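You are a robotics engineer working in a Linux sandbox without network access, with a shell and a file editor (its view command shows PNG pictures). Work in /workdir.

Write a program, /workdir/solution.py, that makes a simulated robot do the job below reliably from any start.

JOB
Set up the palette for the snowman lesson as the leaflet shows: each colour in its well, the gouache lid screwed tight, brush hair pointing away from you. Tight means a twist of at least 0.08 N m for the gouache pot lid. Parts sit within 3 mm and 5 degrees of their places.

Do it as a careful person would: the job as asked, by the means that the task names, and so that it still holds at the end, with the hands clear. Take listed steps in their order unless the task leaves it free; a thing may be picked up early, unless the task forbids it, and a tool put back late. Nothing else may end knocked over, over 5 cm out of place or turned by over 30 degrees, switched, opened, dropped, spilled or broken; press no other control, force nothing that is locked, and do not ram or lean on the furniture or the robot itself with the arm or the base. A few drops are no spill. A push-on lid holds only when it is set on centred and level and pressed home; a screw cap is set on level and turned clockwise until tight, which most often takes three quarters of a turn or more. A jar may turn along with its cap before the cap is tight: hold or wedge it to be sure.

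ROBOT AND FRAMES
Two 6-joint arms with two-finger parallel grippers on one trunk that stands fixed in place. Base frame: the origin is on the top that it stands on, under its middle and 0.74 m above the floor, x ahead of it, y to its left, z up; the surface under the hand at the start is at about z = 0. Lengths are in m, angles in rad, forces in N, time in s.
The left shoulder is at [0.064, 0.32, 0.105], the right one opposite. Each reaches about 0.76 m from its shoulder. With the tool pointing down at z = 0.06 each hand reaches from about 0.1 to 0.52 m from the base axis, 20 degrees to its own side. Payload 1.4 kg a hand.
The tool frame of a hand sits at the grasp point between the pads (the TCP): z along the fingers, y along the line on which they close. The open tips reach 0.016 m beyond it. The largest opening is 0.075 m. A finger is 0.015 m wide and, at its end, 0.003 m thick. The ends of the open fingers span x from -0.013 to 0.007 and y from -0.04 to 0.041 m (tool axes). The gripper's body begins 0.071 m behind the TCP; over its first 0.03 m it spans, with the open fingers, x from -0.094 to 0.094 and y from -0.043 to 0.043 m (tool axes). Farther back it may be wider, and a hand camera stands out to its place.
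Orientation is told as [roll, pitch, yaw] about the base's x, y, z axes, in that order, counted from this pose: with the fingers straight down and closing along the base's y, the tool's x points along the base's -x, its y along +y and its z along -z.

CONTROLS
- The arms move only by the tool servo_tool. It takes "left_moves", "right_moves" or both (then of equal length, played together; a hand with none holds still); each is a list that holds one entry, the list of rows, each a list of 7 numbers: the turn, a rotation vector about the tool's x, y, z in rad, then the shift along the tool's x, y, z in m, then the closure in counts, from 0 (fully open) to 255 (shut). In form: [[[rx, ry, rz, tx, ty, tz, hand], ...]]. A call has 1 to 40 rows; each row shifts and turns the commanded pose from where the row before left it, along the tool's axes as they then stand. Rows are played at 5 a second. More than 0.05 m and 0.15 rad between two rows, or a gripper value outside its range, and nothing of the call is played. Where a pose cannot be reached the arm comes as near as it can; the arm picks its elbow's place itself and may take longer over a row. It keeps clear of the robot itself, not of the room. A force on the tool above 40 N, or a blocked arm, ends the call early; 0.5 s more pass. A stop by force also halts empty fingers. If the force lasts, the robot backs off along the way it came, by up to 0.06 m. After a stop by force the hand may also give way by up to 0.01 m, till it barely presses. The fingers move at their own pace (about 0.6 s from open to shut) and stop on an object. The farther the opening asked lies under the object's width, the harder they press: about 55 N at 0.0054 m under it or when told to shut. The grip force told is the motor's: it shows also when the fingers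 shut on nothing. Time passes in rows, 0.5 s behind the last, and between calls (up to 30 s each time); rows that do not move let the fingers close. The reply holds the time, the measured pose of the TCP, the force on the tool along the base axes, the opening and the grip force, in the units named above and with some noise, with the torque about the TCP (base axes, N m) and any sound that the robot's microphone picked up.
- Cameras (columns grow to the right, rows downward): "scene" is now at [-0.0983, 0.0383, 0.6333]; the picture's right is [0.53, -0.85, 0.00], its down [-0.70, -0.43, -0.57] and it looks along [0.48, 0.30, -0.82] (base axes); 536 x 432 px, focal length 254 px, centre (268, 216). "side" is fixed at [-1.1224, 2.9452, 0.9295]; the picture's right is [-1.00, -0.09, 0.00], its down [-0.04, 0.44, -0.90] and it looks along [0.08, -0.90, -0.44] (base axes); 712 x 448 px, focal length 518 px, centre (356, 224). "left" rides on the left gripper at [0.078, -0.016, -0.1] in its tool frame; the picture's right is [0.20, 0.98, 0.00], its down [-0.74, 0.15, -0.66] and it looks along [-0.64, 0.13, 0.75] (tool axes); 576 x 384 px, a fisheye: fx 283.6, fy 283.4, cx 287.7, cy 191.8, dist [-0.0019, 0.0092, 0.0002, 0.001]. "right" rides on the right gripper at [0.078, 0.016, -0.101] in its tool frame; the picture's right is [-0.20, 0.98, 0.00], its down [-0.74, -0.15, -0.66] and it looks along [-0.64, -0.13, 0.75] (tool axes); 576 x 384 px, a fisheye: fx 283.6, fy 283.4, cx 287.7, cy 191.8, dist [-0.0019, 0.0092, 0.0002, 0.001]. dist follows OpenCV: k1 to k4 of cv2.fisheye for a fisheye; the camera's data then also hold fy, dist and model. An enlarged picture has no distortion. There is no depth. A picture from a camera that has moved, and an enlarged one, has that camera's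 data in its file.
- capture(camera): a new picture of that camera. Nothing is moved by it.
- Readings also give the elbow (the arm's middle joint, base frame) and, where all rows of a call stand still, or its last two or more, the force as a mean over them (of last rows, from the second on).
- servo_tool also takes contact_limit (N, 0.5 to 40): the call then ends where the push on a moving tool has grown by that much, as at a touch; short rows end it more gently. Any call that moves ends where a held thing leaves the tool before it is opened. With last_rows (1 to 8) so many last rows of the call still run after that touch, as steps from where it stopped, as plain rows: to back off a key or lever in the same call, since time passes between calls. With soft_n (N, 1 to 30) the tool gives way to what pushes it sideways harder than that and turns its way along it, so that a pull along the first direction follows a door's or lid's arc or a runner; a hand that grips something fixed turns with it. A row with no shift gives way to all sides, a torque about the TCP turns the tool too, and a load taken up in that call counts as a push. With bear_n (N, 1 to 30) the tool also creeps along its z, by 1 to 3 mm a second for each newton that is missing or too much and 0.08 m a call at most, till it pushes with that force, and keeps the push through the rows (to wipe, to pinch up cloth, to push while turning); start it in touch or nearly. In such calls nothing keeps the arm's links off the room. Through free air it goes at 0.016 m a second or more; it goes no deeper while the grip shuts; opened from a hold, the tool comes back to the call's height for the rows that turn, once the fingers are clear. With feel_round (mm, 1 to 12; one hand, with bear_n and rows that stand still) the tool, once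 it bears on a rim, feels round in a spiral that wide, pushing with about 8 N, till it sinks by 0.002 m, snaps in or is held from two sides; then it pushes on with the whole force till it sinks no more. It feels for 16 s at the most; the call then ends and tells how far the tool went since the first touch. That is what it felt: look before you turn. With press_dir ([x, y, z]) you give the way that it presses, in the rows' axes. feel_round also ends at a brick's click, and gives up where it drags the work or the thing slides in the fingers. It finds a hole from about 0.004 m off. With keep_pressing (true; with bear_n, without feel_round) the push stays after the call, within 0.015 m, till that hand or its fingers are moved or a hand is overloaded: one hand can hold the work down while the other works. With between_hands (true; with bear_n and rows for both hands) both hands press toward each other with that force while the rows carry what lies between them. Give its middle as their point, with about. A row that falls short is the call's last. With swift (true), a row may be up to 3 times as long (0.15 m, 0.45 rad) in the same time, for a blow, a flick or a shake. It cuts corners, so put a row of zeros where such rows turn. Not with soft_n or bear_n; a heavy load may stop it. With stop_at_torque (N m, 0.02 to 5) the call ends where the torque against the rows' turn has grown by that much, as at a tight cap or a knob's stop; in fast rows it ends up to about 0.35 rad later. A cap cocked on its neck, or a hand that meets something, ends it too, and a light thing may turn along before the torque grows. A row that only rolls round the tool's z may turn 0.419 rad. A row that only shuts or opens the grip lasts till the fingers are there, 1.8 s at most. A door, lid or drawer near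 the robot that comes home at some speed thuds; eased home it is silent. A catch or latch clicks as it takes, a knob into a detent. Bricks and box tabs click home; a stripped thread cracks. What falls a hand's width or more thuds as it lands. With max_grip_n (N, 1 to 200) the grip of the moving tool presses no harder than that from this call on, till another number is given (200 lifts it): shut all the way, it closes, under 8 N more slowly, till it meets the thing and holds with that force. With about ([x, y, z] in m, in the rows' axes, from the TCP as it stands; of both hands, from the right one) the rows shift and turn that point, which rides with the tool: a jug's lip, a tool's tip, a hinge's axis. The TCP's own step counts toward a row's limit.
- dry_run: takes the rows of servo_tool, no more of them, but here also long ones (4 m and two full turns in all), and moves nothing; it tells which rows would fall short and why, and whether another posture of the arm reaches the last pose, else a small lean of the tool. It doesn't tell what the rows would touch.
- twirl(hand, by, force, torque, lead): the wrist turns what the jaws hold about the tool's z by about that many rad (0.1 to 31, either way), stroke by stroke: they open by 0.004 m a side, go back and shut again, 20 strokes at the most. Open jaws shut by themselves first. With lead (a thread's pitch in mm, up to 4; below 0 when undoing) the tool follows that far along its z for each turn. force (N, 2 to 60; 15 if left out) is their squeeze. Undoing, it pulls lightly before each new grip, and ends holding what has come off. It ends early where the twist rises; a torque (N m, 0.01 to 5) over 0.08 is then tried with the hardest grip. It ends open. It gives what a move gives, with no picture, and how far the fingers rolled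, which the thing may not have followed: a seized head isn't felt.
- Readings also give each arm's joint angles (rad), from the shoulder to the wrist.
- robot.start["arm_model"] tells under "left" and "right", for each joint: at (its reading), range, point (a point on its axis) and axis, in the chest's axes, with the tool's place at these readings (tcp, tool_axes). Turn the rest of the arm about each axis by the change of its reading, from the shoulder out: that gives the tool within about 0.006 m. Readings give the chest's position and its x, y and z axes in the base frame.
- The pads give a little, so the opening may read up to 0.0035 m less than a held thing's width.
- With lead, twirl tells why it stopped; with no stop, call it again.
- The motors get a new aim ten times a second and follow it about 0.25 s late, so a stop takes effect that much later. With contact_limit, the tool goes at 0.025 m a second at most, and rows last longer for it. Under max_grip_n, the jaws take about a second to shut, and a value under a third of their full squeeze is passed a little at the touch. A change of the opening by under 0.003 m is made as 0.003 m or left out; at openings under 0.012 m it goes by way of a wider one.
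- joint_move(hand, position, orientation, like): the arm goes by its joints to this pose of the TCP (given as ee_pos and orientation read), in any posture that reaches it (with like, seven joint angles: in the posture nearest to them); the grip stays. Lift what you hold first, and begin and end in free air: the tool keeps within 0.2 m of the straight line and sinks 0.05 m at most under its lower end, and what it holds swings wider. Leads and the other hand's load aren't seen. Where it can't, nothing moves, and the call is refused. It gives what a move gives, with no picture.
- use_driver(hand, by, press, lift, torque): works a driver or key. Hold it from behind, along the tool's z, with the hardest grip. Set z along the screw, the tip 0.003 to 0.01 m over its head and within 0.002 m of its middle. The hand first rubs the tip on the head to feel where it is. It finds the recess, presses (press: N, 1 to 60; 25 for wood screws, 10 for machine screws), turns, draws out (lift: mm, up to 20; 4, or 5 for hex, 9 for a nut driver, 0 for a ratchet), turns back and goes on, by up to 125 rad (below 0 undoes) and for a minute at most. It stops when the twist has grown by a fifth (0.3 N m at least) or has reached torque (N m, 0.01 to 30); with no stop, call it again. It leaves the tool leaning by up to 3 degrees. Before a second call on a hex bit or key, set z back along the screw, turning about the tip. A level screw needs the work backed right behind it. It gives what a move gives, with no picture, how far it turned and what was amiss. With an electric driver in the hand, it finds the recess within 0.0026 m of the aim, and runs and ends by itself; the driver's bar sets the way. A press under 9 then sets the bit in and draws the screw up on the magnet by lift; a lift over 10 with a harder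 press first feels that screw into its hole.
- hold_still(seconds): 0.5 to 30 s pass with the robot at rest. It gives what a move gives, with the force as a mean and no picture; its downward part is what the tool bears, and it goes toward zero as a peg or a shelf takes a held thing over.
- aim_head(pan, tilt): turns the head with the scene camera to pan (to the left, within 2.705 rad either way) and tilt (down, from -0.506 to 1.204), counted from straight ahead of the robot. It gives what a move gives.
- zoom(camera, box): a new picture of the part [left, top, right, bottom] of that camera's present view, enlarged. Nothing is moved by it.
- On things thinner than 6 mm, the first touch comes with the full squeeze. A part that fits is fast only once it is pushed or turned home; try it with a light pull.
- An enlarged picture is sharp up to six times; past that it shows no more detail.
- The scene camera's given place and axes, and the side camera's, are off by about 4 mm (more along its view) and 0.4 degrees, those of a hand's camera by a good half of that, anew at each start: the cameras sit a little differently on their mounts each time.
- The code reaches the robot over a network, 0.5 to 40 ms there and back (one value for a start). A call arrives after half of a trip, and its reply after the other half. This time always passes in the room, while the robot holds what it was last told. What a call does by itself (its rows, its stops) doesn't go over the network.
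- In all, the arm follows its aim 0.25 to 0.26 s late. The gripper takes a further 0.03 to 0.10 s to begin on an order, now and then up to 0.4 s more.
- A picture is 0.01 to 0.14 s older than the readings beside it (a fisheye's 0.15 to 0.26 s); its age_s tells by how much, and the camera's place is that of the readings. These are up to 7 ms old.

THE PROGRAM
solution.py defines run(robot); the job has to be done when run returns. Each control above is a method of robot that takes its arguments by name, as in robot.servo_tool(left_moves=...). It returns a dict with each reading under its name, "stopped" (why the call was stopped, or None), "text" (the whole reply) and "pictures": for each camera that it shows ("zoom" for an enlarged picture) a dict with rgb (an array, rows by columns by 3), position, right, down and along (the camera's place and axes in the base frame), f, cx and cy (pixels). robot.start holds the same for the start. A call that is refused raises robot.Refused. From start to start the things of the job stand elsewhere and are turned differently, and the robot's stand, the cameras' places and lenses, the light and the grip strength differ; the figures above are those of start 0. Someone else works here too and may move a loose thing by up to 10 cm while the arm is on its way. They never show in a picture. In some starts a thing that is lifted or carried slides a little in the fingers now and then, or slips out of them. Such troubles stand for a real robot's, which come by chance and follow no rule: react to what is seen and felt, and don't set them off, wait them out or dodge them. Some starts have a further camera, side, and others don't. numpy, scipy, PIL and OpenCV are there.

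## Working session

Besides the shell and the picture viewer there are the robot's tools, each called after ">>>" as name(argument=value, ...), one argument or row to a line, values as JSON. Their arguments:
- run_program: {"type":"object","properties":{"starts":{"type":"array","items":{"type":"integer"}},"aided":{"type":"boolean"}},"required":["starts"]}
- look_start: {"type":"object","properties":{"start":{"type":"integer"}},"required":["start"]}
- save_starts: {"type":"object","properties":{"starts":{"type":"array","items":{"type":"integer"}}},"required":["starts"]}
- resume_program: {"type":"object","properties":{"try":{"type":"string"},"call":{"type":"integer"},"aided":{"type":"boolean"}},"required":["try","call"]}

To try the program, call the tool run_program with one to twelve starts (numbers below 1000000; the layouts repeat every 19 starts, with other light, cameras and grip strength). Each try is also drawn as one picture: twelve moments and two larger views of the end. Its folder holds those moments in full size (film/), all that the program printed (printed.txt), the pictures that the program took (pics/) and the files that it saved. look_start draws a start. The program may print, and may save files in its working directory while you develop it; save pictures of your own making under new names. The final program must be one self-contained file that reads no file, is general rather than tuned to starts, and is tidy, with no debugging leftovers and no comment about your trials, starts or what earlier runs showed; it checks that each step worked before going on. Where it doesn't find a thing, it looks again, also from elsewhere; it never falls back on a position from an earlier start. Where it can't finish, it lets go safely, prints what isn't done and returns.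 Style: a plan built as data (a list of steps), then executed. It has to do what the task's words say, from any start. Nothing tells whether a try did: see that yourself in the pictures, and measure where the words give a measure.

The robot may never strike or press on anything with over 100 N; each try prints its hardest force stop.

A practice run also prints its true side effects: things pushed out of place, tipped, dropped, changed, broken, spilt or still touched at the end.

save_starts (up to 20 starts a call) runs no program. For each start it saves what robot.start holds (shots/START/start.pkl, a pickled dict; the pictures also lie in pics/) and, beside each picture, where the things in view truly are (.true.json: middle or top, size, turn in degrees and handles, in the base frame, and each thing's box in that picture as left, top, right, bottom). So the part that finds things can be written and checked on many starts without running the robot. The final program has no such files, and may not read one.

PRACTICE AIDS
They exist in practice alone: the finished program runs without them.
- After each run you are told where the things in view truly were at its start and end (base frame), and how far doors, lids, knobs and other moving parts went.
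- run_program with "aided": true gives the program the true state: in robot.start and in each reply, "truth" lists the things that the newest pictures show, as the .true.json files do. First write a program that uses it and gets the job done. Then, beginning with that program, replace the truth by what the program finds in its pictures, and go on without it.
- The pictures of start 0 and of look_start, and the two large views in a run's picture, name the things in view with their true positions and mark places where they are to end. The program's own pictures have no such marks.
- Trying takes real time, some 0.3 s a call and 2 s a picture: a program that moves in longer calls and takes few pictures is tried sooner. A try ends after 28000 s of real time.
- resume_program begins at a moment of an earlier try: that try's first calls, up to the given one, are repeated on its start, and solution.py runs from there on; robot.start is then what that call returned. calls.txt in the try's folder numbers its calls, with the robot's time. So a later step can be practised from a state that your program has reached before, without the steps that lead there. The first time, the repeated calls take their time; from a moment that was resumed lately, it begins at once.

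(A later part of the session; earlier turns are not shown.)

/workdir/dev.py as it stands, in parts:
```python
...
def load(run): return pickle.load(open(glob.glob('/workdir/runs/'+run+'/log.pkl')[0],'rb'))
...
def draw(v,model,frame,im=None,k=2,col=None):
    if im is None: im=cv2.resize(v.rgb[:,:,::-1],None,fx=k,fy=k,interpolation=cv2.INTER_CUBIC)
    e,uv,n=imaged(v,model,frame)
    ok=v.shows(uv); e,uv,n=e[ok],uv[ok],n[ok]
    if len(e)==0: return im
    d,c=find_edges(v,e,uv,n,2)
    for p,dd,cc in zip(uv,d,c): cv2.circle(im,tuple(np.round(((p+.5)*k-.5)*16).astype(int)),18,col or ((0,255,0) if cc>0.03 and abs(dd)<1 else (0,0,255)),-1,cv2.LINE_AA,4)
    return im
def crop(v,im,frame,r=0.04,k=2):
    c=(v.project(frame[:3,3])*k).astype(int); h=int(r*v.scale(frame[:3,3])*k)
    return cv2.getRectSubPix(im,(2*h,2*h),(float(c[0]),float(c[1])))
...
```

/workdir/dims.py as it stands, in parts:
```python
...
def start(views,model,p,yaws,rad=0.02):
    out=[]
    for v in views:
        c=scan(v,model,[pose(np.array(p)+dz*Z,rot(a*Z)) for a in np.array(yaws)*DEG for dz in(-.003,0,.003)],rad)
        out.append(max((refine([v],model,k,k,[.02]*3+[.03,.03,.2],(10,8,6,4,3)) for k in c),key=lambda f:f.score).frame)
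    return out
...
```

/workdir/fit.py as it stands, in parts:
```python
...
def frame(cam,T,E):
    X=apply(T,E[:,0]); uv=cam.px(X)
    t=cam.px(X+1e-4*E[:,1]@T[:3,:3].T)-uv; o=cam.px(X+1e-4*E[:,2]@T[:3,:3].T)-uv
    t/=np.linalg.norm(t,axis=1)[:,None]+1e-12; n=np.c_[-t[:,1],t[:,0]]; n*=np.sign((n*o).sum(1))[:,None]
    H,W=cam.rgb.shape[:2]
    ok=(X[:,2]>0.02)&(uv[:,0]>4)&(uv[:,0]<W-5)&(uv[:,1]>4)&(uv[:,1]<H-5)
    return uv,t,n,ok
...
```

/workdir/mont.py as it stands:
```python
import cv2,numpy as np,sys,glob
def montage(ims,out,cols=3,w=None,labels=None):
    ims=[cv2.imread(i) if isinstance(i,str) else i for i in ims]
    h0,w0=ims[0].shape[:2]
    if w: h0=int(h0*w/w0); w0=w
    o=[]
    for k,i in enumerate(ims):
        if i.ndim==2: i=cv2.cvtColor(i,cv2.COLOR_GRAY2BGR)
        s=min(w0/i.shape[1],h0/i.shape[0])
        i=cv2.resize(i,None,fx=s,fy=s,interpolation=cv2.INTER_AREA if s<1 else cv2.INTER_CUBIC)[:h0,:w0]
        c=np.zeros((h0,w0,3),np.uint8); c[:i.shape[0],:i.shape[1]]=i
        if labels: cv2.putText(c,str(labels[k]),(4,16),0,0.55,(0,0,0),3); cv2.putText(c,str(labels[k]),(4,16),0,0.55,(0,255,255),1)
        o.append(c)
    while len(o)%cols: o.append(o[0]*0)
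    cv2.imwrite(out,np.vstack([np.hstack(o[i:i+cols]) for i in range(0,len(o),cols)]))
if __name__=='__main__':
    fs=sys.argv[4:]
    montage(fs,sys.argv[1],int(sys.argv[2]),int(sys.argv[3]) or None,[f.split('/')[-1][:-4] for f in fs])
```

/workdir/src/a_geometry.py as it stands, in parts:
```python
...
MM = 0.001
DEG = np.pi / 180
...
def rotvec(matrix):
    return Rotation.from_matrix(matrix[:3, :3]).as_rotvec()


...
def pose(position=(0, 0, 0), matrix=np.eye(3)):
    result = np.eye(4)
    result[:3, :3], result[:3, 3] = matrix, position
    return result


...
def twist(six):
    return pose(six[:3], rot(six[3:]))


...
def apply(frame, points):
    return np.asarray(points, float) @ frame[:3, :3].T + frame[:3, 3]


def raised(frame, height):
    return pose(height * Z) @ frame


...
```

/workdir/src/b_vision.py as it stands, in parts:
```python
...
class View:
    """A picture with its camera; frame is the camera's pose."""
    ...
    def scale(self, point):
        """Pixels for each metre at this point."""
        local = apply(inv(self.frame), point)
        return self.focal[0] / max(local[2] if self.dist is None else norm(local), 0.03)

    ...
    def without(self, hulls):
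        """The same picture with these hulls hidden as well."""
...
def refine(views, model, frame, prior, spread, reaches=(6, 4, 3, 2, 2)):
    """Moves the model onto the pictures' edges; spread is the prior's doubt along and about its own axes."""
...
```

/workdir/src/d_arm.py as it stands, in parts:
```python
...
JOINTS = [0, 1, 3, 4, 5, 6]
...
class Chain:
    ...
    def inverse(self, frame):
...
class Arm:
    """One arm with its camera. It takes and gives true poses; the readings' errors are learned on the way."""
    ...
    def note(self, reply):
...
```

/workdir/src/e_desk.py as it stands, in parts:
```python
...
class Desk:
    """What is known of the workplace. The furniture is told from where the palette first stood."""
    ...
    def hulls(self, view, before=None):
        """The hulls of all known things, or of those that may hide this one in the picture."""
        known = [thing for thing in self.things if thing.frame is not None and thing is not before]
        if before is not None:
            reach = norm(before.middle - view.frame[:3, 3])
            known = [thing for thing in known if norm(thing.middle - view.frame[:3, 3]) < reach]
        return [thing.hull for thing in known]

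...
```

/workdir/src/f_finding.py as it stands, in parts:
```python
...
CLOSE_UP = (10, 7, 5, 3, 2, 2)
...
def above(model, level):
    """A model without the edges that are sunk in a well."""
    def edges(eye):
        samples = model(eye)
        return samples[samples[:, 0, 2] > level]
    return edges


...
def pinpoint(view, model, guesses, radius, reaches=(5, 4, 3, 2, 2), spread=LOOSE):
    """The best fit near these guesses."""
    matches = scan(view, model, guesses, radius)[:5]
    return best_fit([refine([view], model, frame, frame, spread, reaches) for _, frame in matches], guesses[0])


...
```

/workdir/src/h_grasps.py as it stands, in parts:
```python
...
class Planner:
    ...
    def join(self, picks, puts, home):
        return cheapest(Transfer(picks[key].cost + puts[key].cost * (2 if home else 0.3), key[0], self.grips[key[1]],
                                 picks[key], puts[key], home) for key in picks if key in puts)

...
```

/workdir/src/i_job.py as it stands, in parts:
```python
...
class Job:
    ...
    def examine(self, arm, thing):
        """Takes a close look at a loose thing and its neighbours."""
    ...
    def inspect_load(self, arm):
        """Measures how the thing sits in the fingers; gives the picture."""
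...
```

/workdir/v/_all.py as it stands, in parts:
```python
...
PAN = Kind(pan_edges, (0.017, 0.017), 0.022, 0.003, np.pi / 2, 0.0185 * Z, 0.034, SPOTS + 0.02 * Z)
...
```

>>> run_program(
  starts=[3],
  aided=true,
)

```text
start 3: the program ran to its end; ended at 91 s after 50 calls; force stops 0; side effects: none; picture: runs/011_start3/film.png
truly, at the start (base frame, m): ochre paint pan middle [0.431, 0.215, 0.02], turned -179.0 degrees; orange paint pan middle [0.31, 0.225, 0.02], turned -156.0 degrees; lemon paint pan middle [0.515, 0.302, 0.02], turned 143.0 degrees; leaf green paint pan middle [0.203, 0.174, 0.02], turned -19.0 degrees; turquoise paint pan middle [0.348, 0.34, 0.019], turned 28.0 degrees; cobalt paint pan middle [0.241, 0.238, 0.02], turned -127.0 degrees; violet paint pan middle [0.092, 0.018, 0.011], turned 50.0 degrees; grey paint pan middle [0.488, 0.174, 0.02], turned 13.0 degrees; sienna paint pan middle [0.104, 0.125, 0.011], turned 67.0 degrees; red paint pan middle [0.48, 0.112, 0.02], turned 174.0 degrees; rose paint pan middle [0.189, -0.008, 0.02], turned 146.0 degrees; black paint pan middle [0.417, 0.157, 0.02], turned -173.0 degrees; mixing dish middle [0.3, -0.385, 0.02], turned 0.0 degrees; steel dipper middle [0.457, -0.4, 0.032], turned 25.0 degrees; square gouache pot middle [0.163, 0.244, 0.028], turned -20.0 degrees; teal wash brush middle [0.349, -0.475, 0.029], turned 0.0 degrees
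truly, at the end (base frame, m): ochre paint pan middle [0.431, 0.215, 0.02], turned -179.0 degrees; orange paint pan middle [0.31, 0.225, 0.02], turned -156.0 degrees; lemon paint pan middle [0.515, 0.302, 0.02], turned 143.0 degrees; leaf green paint pan middle [0.422, -0.03, 0.025], turned -91.0 degrees; turquoise paint pan middle [0.348, 0.34, 0.019], turned 28.0 degrees; cobalt paint pan middle [0.241, 0.238, 0.02], turned -127.0 degrees; violet paint pan middle [0.092, 0.018, 0.011], turned 50.0 degrees; grey paint pan middle [0.488, 0.174, 0.02], turned 13.0 degrees; sienna paint pan middle [0.104, 0.125, 0.011], turned 67.0 degrees; red paint pan middle [0.48, 0.112, 0.02], turned 174.0 degrees; rose paint pan middle [0.189, -0.008, 0.02], turned 146.0 degrees; black paint pan middle [0.417, 0.157, 0.02], turned -173.0 degrees; mixing dish middle [0.3, -0.385, 0.02], turned 0.0 degrees; steel dipper middle [0.457, -0.4, 0.032], turned 25.0 degrees; square gouache pot middle [0.163, 0.244, 0.028], turned -20.0 degrees; teal wash brush middle [0.349, -0.475, 0.029], turned 0.0 degrees
```

```bash
cd /workdir && ls runs/011_start3 && cat runs/011_start3/trace.txt; tail -5 runs/011_start3/calls.txt
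```

```text
calls.txt
film
film.png
log.pkl
pics
printed.txt
solution.py
start.pkl
states
trace.txt
views
[5 14s 18] head palette 0.98 (354.6 -110.8 23.0 | 0.0 0.0 0.2)
[15 14s 57] swept; missing [] tilted [('turquoise pan', 24), ('gouache pot', 14)]
[15 14s 57] CHECKPOINT survey
[15 14s 59] plan leaf green pan right cost 1.2 slant 19/20 open 50 home True skew 0 to (426.4 -25.6 15.0 | 0.0 0.0 90.2)
[19 54s 95] fingers right True 0.80 (-2.6 0.6 3.1 | -0.2 -0.1 0.0)
[20 54s 97] palette 0.97 seen 0.85 (2.9 9.6 9.2 | 1.3 -4.5 2.0)
[20 54s 97] learn right [-0.3  0.7  0.3  3.3 -1.2  1.9 18.7  0.6  0.1] res (0.1 0.0 0.1 | 0.0 -0.1 0.0)
[22 57s 102] palette 0.95 seen 0.56 (-1.2 1.1 0.3 | -0.1 -0.1 0.2)
[22 57s 102] learn right [-0.6  0.6  0.3  3.3 -1.3  1.7 18.8  1.2 -0. ] res (-0.5 0.5 0.2 | -0.0 -0.0 0.1)
[24 61s 107] palette 0.92 seen 0.81 (1.0 0.0 2.3 | -0.0 -0.4 -0.1)
[24 61s 107] learn right [-0.6  0.4  0.6  3.4 -1.4  1.6 19.9  2.3 -0.5] res (0.5 -0.0 1.1 | -0.0 -0.2 -0.1)
[26 65s 113] examine leaf green pan moved [1.2 5.1 2. ] 3.5 deg tilt 1.8 z 15.8
[29 69s 117]    nudge miss [-0.5 -0.   2.3] [ 0.1 -0.1  0.3] F [-0.6, -1.8, 0.1] {'contact_limit': 8}  
[30 70s 118]    nudge miss [-0.4 -1.   0.8] [ 0.  -0.1  0. ] F [-0.7, 0.2, 0.8] {'contact_limit': 8}  
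[32 74s 125] picked leaf green pan w 33.2 16.5
[34 77s 131] load 0.77/0.73 change (tool axes) [-0.2 -0.7  4.5] [1.1 1.4 0.6] y -0.4 w 33.2 TRUE rel home [-1.  1. 35.] yaw -90.0 tilt 2
[35 77s 132] palette 0.87 seen 0.41 (0.8 0.2 0.2 | 0.4 -0.3 -0.1)
[35 77s 132] learn right [-0.6  0.6  0.5  3.5 -1.4  1.6 19.7  1.8 -0.2] res (0.4 0.2 -0.3 | 0.3 -0.3 -0.1)
[37 80s 135]    nudge miss [-0.3 -0.7  0.3] [-0.   0.1 -0.2] F [0.8, 1.3, 0.9]   TRUE rel home [-2.  0. 20.] yaw -90.0 tilt 1
[38 81s 136]    nudge miss [0.3 0.5 0.4] [ 0.  -0.3  0.1] F [-1.2, -2.5, -1.4]   TRUE rel home [ 0.  0. 17.] yaw -89.0 tilt 1
[39 81s 138] load 0.78/0.73 change (tool axes) [ 0.1  0.1 -0.3] [ 0.1 -0.  -0.1] y -0.2 w 33.2 TRUE rel home [ 0.  0. 17.] yaw -89.0 tilt 1
[40 82s 139]    nudge miss [-0.2 -0.2 -0.2] [-0.1 -0.1  0.1] F [0.2, 0.4, 0.6]   TRUE rel home [-1.  0. 14.] yaw -89.0 tilt 1
[41 82s 140]    nudge miss [ 0.3 -0.7  0.5] [0.4 0.3 0.1] F [-0.8, 0.1, 0.5]   TRUE rel home [-1.  0. 14.] yaw -89.0 tilt 1
[42 83s 142]    nudge miss [-1.6  1.  -0.2] [-0.3 -0.1  0.3] F [0.4, -0.6, 0.5]   TRUE rel home [-2.  0. 13.] yaw -89.0 tilt 1
[43 84s 143]    nudge miss [ 0.7  0.4 -0.4] [-0.  -0.1 -0.3] F [-1.1, -0.4, -1.1]   TRUE rel home [-1.  1. 12.] yaw -89.0 tilt 1
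[44 85s 145]    nudge miss [0.7 1.2 0.3] [-0.  -0.1 -0.1] F [0.2, 0.4, 0.5]   TRUE rel home [ 0.  2. 12.] yaw -89.0 tilt 1
[45 86s 147]    nudge miss [-0.2 -0.  -0.9] [-0.1  0.  -0.2] F [0.5, -0.2, 1.0] {'contact_limit': 8}  TRUE rel home [-1.  1.  6.] yaw -89.0 tilt 1
[46 88s 149]    STOPPED stopped in row 3 (right hand): the force on the tool changed by as much as was asked; the commanded pose now lies on the row's line, as far along as the tool got
[46 88s 149]    nudge miss [ 0.5 -0.   3. ] [-0.  -0.1  0.2] F [-0.7, -0.3, -0.8] {'contact_limit': 3} stopped in row 3 (right hand): the force on the tool changed by as much as was asked; the commanded pose now lies on the row's line, as far along as the tool got TRUE rel home [-1.  0.  5.] yaw -89.0 tilt 1
[50 91s 155] palette 0.89 seen 0.19 (-0.8 1.6 0.2 | 0.2 -0.2 -0.0)
[50 91s 155] TROUBLE in confirm : the leaf green pan does not sit in its place
[50 91s 155] Traceback (most recent call last):
  File "solution.py", line 1710, in run
    job.place(t); checkpoint(t.name)
    ~~~~~~~~~^^^
  File "solution.py", line 1670, in g
    try: r=f(s,*a,**k)
           ~^^^^^^^^^^
  File "solution.py", line 1595, in place
    return self.confirm(transfer.arm, thing)
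           ~~~~~~~~~~~~^^^^^^^^^^^^^^^^^^^^^
  File "solution.py", line 1670, in g
    try: r=f(s,*a,**k)
           ~^^^^^^^^^^
  File "solution.py", line 1587, in confirm
    raise Trouble("the %s does not sit in its place" % thing.name)
<run_path>.Trouble: the leaf green pan does not sit in its place

46 87.6 s servo_tool
47 88.7 s servo_tool
48 89.8 s servo_tool
49 91.2 s servo_tool
50 91.2 s zoom
```

```bash
cd /workdir && cat >> dev.py <<'E'
def shot(run,call):
    """a kept view with the job's state at that moment"""
    f=glob.glob('/workdir/runs/%s*/views/%04d_*.pkl'%(run,call))[0]; d=pickle.load(open(f,'rb')); v=View.__new__(View); v.__dict__.update(d['view'])
    v.rgb=cv2.imdecode(v.rgb,1); v.hidden=cv2.imdecode(v.hidden,0); v.image=cv2.GaussianBlur(v.rgb.astype(np.float32),(0,0),0.7)
    class R: start=pickle.load(open(f.split('/views')[0]+'/start.pkl','rb')); Refused=Exception
    job=Job(R); st=d['state']
    for a,e in zip(job.arms,st['arms']): a.__dict__.update(e); a.load=e['load'] and job.things[e['load']]
    for n,e in st['things'].items(): job.things[n].__dict__.update(e)
    job.desk=Desk(st['desk'][0],list(job.things.values()),job.arms); job.desk.palette=st['desk'][1]; job.white=st['white']; job.truth=d['truth']
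    return v,job
def six(F): return '(%s | %s)'%(' '.join('%.1f'%(v*1e3) for v in F[:3,3]),' '.join('%.1f'%(v/DEG) for v in rotvec(F)))
def tinted(v,im):
    m=cv2.resize(v.hidden,im.shape[1::-1],interpolation=cv2.INTER_NEAREST); c,_=cv2.findContours(m,cv2.RETR_LIST,cv2.CHAIN_APPROX_SIMPLE); cv2.drawContours(im,c,-1,(255,128,0),1); return im
E
cat > t16.py <<'E'
from dev import *
log=pickle.load(open('runs/011_start3/log.pkl','rb'))
v,job=shot('011',26); a=job.arms[1]; st=a.robot.start
b=Arm(a.robot,'right'); cmd=b.reading.copy(); pq=pc=None
for c,n,k,r in log:
    if n=='servo_tool' and 'right_moves' in k:
        for row in k['right_moves'][0]: cmd=cmd@twist(np.r_[row[3:6],row[:3]])
        b.note(r); qc=b.chain.inverse(cmd); q=b.joints; qr=np.array(r['right_joint angles'])[JOINTS]
        if c>26: print(c,'dcmd',((qc-pc)*1e3).round(0),'dq',((q-pq)*1e3).round(0),'dqr',((qr-pr)*1e3).round(0),'lag',((qc-qr)*1e3).round(0))
        pq,pc,pr=q,qc,qr
ims=[]
t=job.things['leaf green pan']; job.arms[1].look=lambda *x:v; job.examine(a,t); print(six(t.frame)); ims.append(tinted(v,draw(v,PAN.edges,t.frame)))
for c in(34,39):
    v,job=shot('011',c); a=job.arms[1]; a.look=lambda *x:v; job.inspect_load(a); im=draw(v,PAN.edges,a.load.frame); w=v.without(job.desk.hulls(v)); f=refine([w],palette_edges,job.desk.palette,job.desk.palette,[.003]*3+[.01]*3,(8,5,3,2)); ims.append(tinted(w,draw(w,palette_edges,f.frame,im)))
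v,job=shot('011',50); t=job.things['leaf green pan']; m=above(PAN.edges,.009); f=refine([v],m,t.frame,t.frame,np.repeat([3*MM,3*DEG],3),CLOSE_UP); print(f.score,six(inv(t.frame)@f.frame)); ims.append(tinted(v,draw(v,m,f.frame)))
montage(ims,'v/a.png',2,850)
E
python3 t16.py
```

```text
27 dcmd [ 12. -47.  89. -93.  28.   2.] dq [ 10. -42.  92. -93.  21.   0.] dqr [ 11. -42.  93. -94.  23.   0.] lag [-0. -5.  7. -8. -1. -3.]
28 dcmd [ -1.  32.  12. -47.   0.  -1.] dq [ -3.  27.  22. -58.  -2.  -1.] dqr [ -2.  26.  21. -58.   0.   0.] lag [ 1.  1. -3.  3. -0. -4.]
29 dcmd [ 1. 15. -8. -5.  3. -1.] dq [  2.  11. -10.  -2.   2.  -6.] dqr [ 2. 11. -7. -3.  2. -5.] lag [ 0.  5. -4.  1.  1.  0.]
30 dcmd [ -1.  29.   5. -31.   1.   4.] dq [ -0.  23.  12. -33.   3.   4.] dqr [ -2.  21.  14. -35.   1.   3.] lag [  1.  13. -13.   4.   0.   1.]
31 dcmd [0. 0. 0. 0. 0. 0.] dq [-1. -1.  2. -6. -1.  1.] dqr [ 0.  1. -2. -2. -1.  2.] lag [  1.  12. -11.   6.   1.  -1.]
32 dcmd [ -0. -40. -88. 129.  -2.   1.] dq [  1. -28. -99. 134.   0.  -1.] dqr [   2.  -28. -100.  134.    0.   -2.] lag [-1.  0.  1.  1. -1.  2.]
33 dcmd [-619. -143.  224.   22.  211.  593.] dq [-619. -139.  208.   36.  207.  590.] dqr [-620. -139.  208.   37.  207.  592.] lag [  0.  -4.  17. -14.   3.   3.]
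36 dcmd [   3.  -45.  114. -111.   -0.  -12.] dq [   3.  -48.  121. -115.    1.   -7.] dqr [   2.  -47.  122. -117.    2.   -7.] lag [ 1. -2.  9. -9.  1. -1.]
37 dcmd [ -0.  -0.  19. -24.  -1.  -3.] dq [ -1.  -2.  20. -21.  -0.  -0.] dqr [  0.  -2.  21. -19.   0.   0.] lag [  1.  -1.   7. -13.   0.  -4.]
38 dcmd [  1.   3.  12. -18.  -1.  -3.] dq [  2.   0.  16. -23.   2.  -4.] dqr [  2.   0.  16. -24.   0.  -7.] lag [-0.  3.  3. -7. -0.  0.]
40 dcmd [-1.  2.  4. -4. -4.  2.] dq [-1.  0.  8. -7. -1. -0.] dqr [ 0.  0.  9. -7.  0.  0.] lag [-2.  5. -2. -4. -4.  2.]
41 dcmd [-1.  3. -0. -1. -2.  2.] dq [ -6.   1.   1.  -2. -13.  -3.] dqr [ -7.   0.   1.  -4. -12.  -2.] lag [ 4.  8. -3. -1.  5.  5.]
42 dcmd [ 5.  3.  1. -2. 10.  4.] dq [11.  2.  3. -2. 15.  4.] dqr [10.  2.  2.  2. 14.  4.] lag [-0.  8. -4. -5.  2.  6.]
43 dcmd [-6.  1. -0. -3. -5.  0.] dq [-6.  4. -3. -3. -2.  4.] dqr [-5.  5. -3. -4. -2.  5.] lag [-1.  4. -1. -4. -1.  1.]
44 dcmd [-0. -3.  4. -1. -3. -4.] dq [ 2.  1. -3.  1.  1. -0.] dqr [ 2.  0. -2.  0.  0.  0.] lag [-3.  2.  5. -4. -4. -3.]
45 dcmd [ -2.  -1.  21. -19.  -3.  -4.] dq [ -1.   1.  22. -20.  -1.  -0.] dqr [  0.   0.  23. -21.   0.   0.] lag [-5.  1.  3. -2. -7. -7.]
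46 dcmd [ -1.   2.  13. -17.  -2.  -3.] dq [-1.  0.  5. -9. -1. -7.] dqr [-2.  0.  5. -8.  0. -7.] lag [ -3.   3.  11. -11.  -8.  -3.]
47 dcmd [0. 0. 0. 0. 0. 0.] dq [-1.  2. -7.  6. -3.  0.] dqr [-2.  3. -7.  7. -5.  0.] lag [ -1.   0.  18. -18.  -3.  -3.]
48 dcmd [  6. -22. -12.  35.   2.   6.] dq [  5. -20.  -7.  32.  -0.   2.] dqr [  5. -21.  -7.  33.   2.   2.] lag [ -0.  -0.  12. -16.  -4.   1.]
49 dcmd [ 10. -31. -23.  54.   5.  11.] dq [ 10. -31. -23.  52.  -2.  11.] dqr [ 11. -31. -25.  50.  -4.  10.] lag [ -1.  -0.  15. -13.   5.   2.]
(205.4 181.7 15.8 | 0.8 -2.4 161.4)
0.26778198047599855 (0.8 -0.2 -1.0 | 0.6 0.7 -0.1)
```

View /workdir/v/a.png

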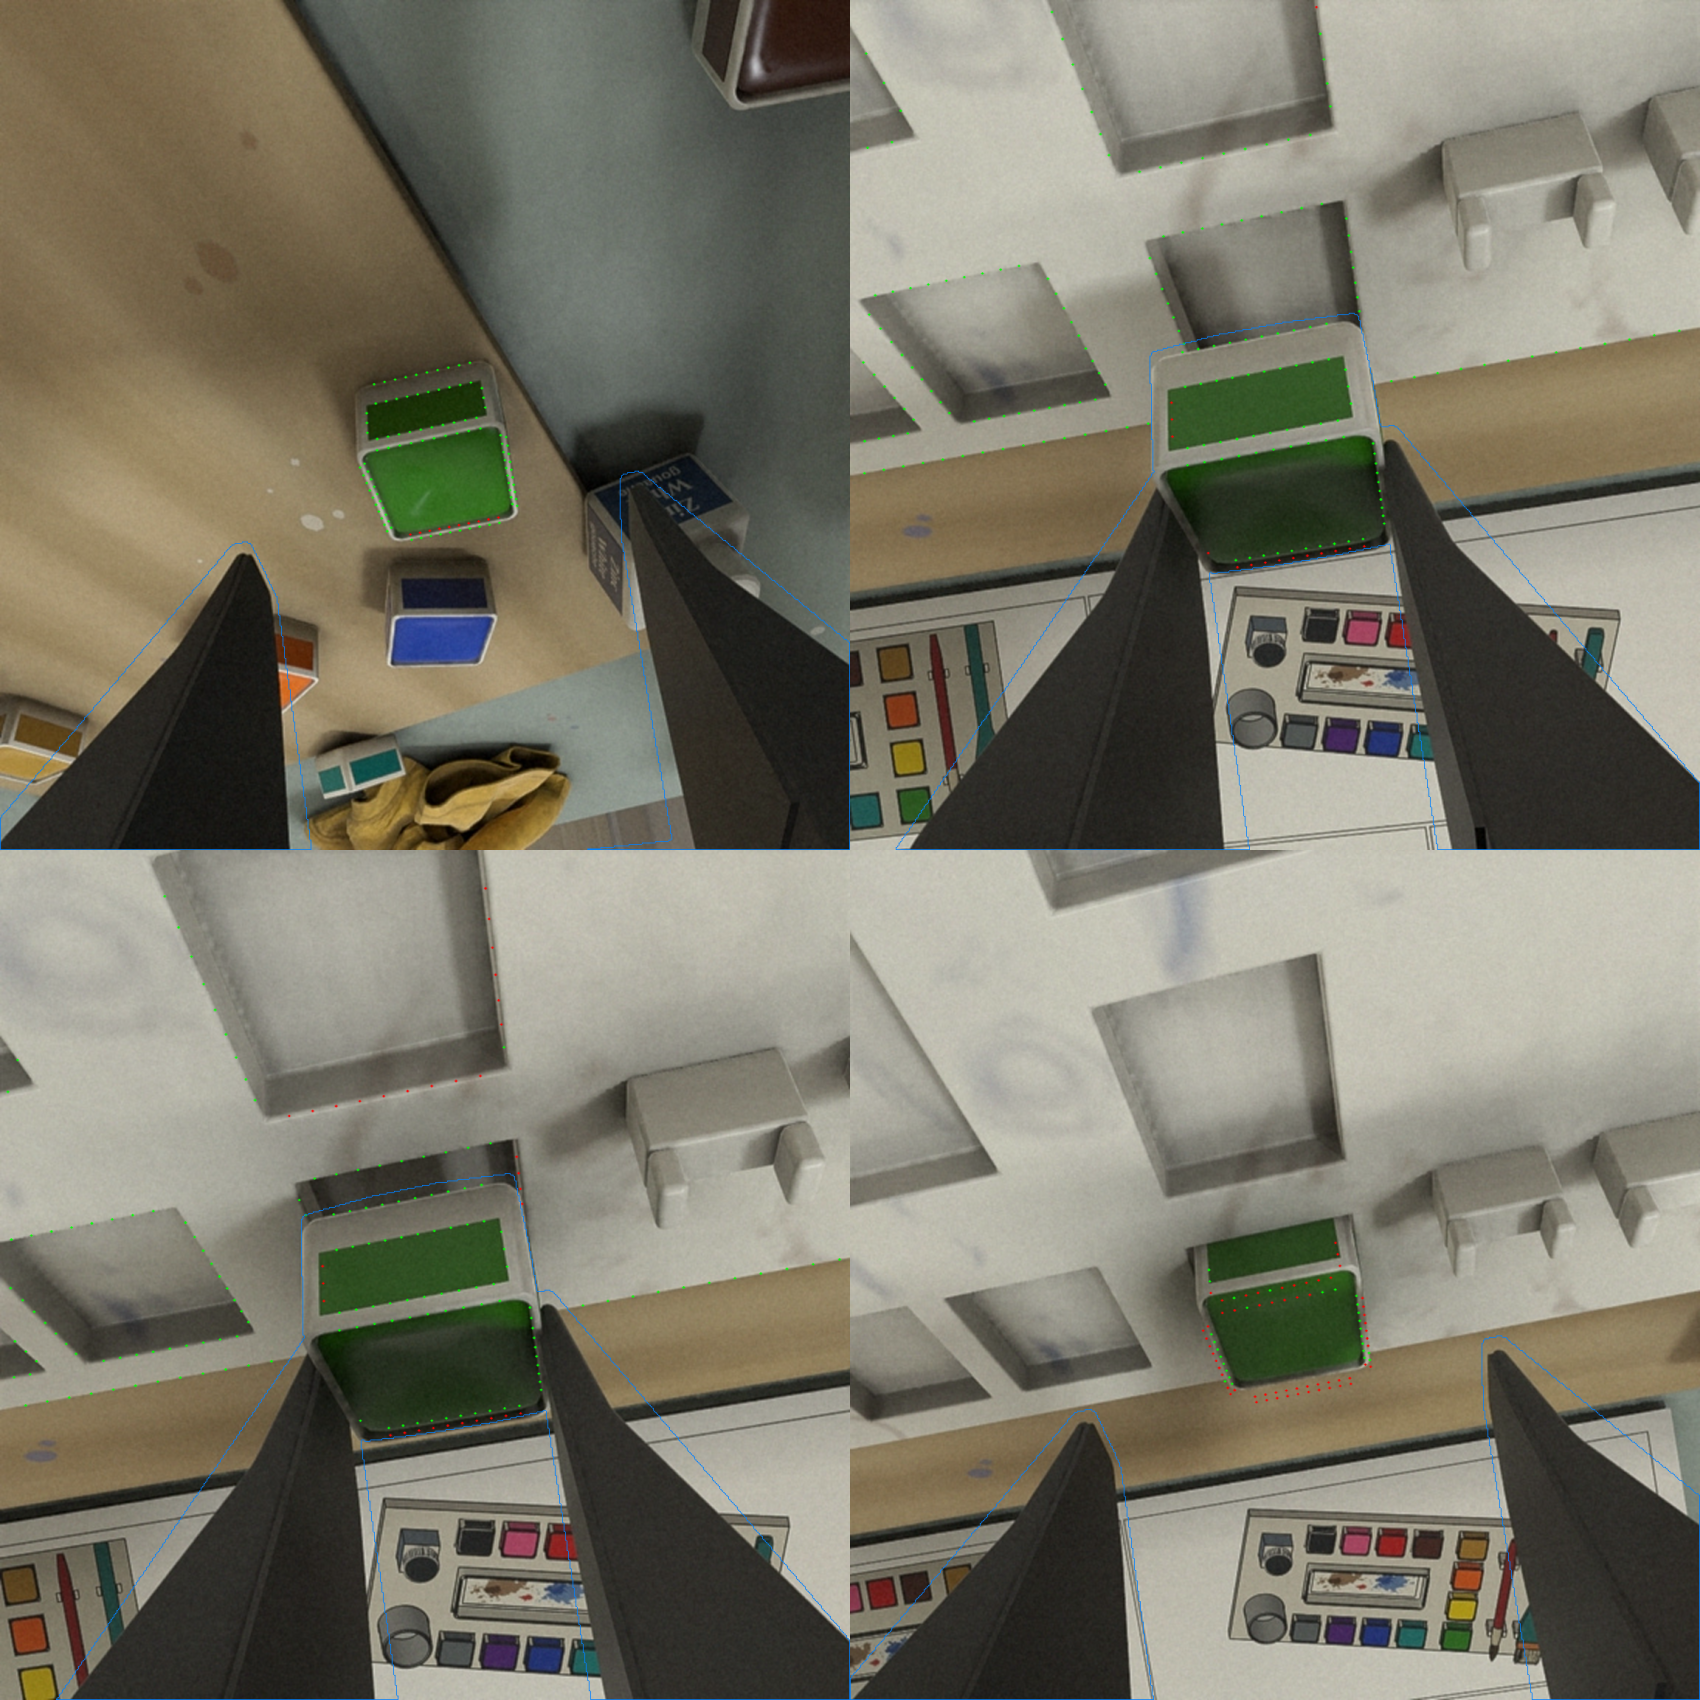

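```bash
cd /workdir && cat > t17.py <<'E'
from dev import *
ims=[]
v,job=shot('011',26); a=job.arms[1]; t=job.things['leaf green pan']; a.look=lambda *x:v; job.examine(a,t)
ims.append(crop(v,draw(v,PAN.edges,t.frame,k=6),t.frame@pose(.011*Z),.028,6))
print('scale',v.scale(t.middle),v.focal,norm(v.frame[:3,3]-t.middle))
for n in('cobalt pan',):
    o=job.things[n]; print(n,six(o.frame))
v,job=shot('011',39); a=job.arms[1]; a.look=lambda *x:v; job.inspect_load(a); t=a.load
ims.append(crop(v,draw(v,PAN.edges,t.frame,k=4),t.frame@pose(.011*Z),.028,4))
v,job=shot('011',50); t=job.things['leaf green pan']; m=above(PAN.edges,.009)
f=pinpoint(v,m,[raised(t.frame,z) for z in(0,-.003,-.006)],.01,CLOSE_UP); w=v.without([apply(f.frame,t.skin)])
p=refine([w],palette_edges,job.desk.palette,job.desk.palette,[.005]*3+[.02]*3,(12,8,5,3,2,2))
print(f.score,p.score,six(inv(p.frame)@f.frame),six(inv(job.desk.palette)@p.frame))
im=draw(v,m,f.frame,k=5); ims.append(crop(v,im,f.frame@pose(.011*Z),.028,5)); ims.append(draw(w,palette_edges,p.frame))
montage(ims,'v/a.png',2,850)
E
python3 t17.py
```

```text
scale 2722.4108360974647 [458.4 458.4] 0.1733052996188724
cobalt pan (243.4 245.8 17.0 | 2.2 0.3 -37.2)
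0.6653397188679476 0.9294890712341857 (72.3 85.3 -7.9 | -1.8 -1.8 89.6) (-0.7 1.6 -0.2 | 0.1 -0.4 -0.1)
```

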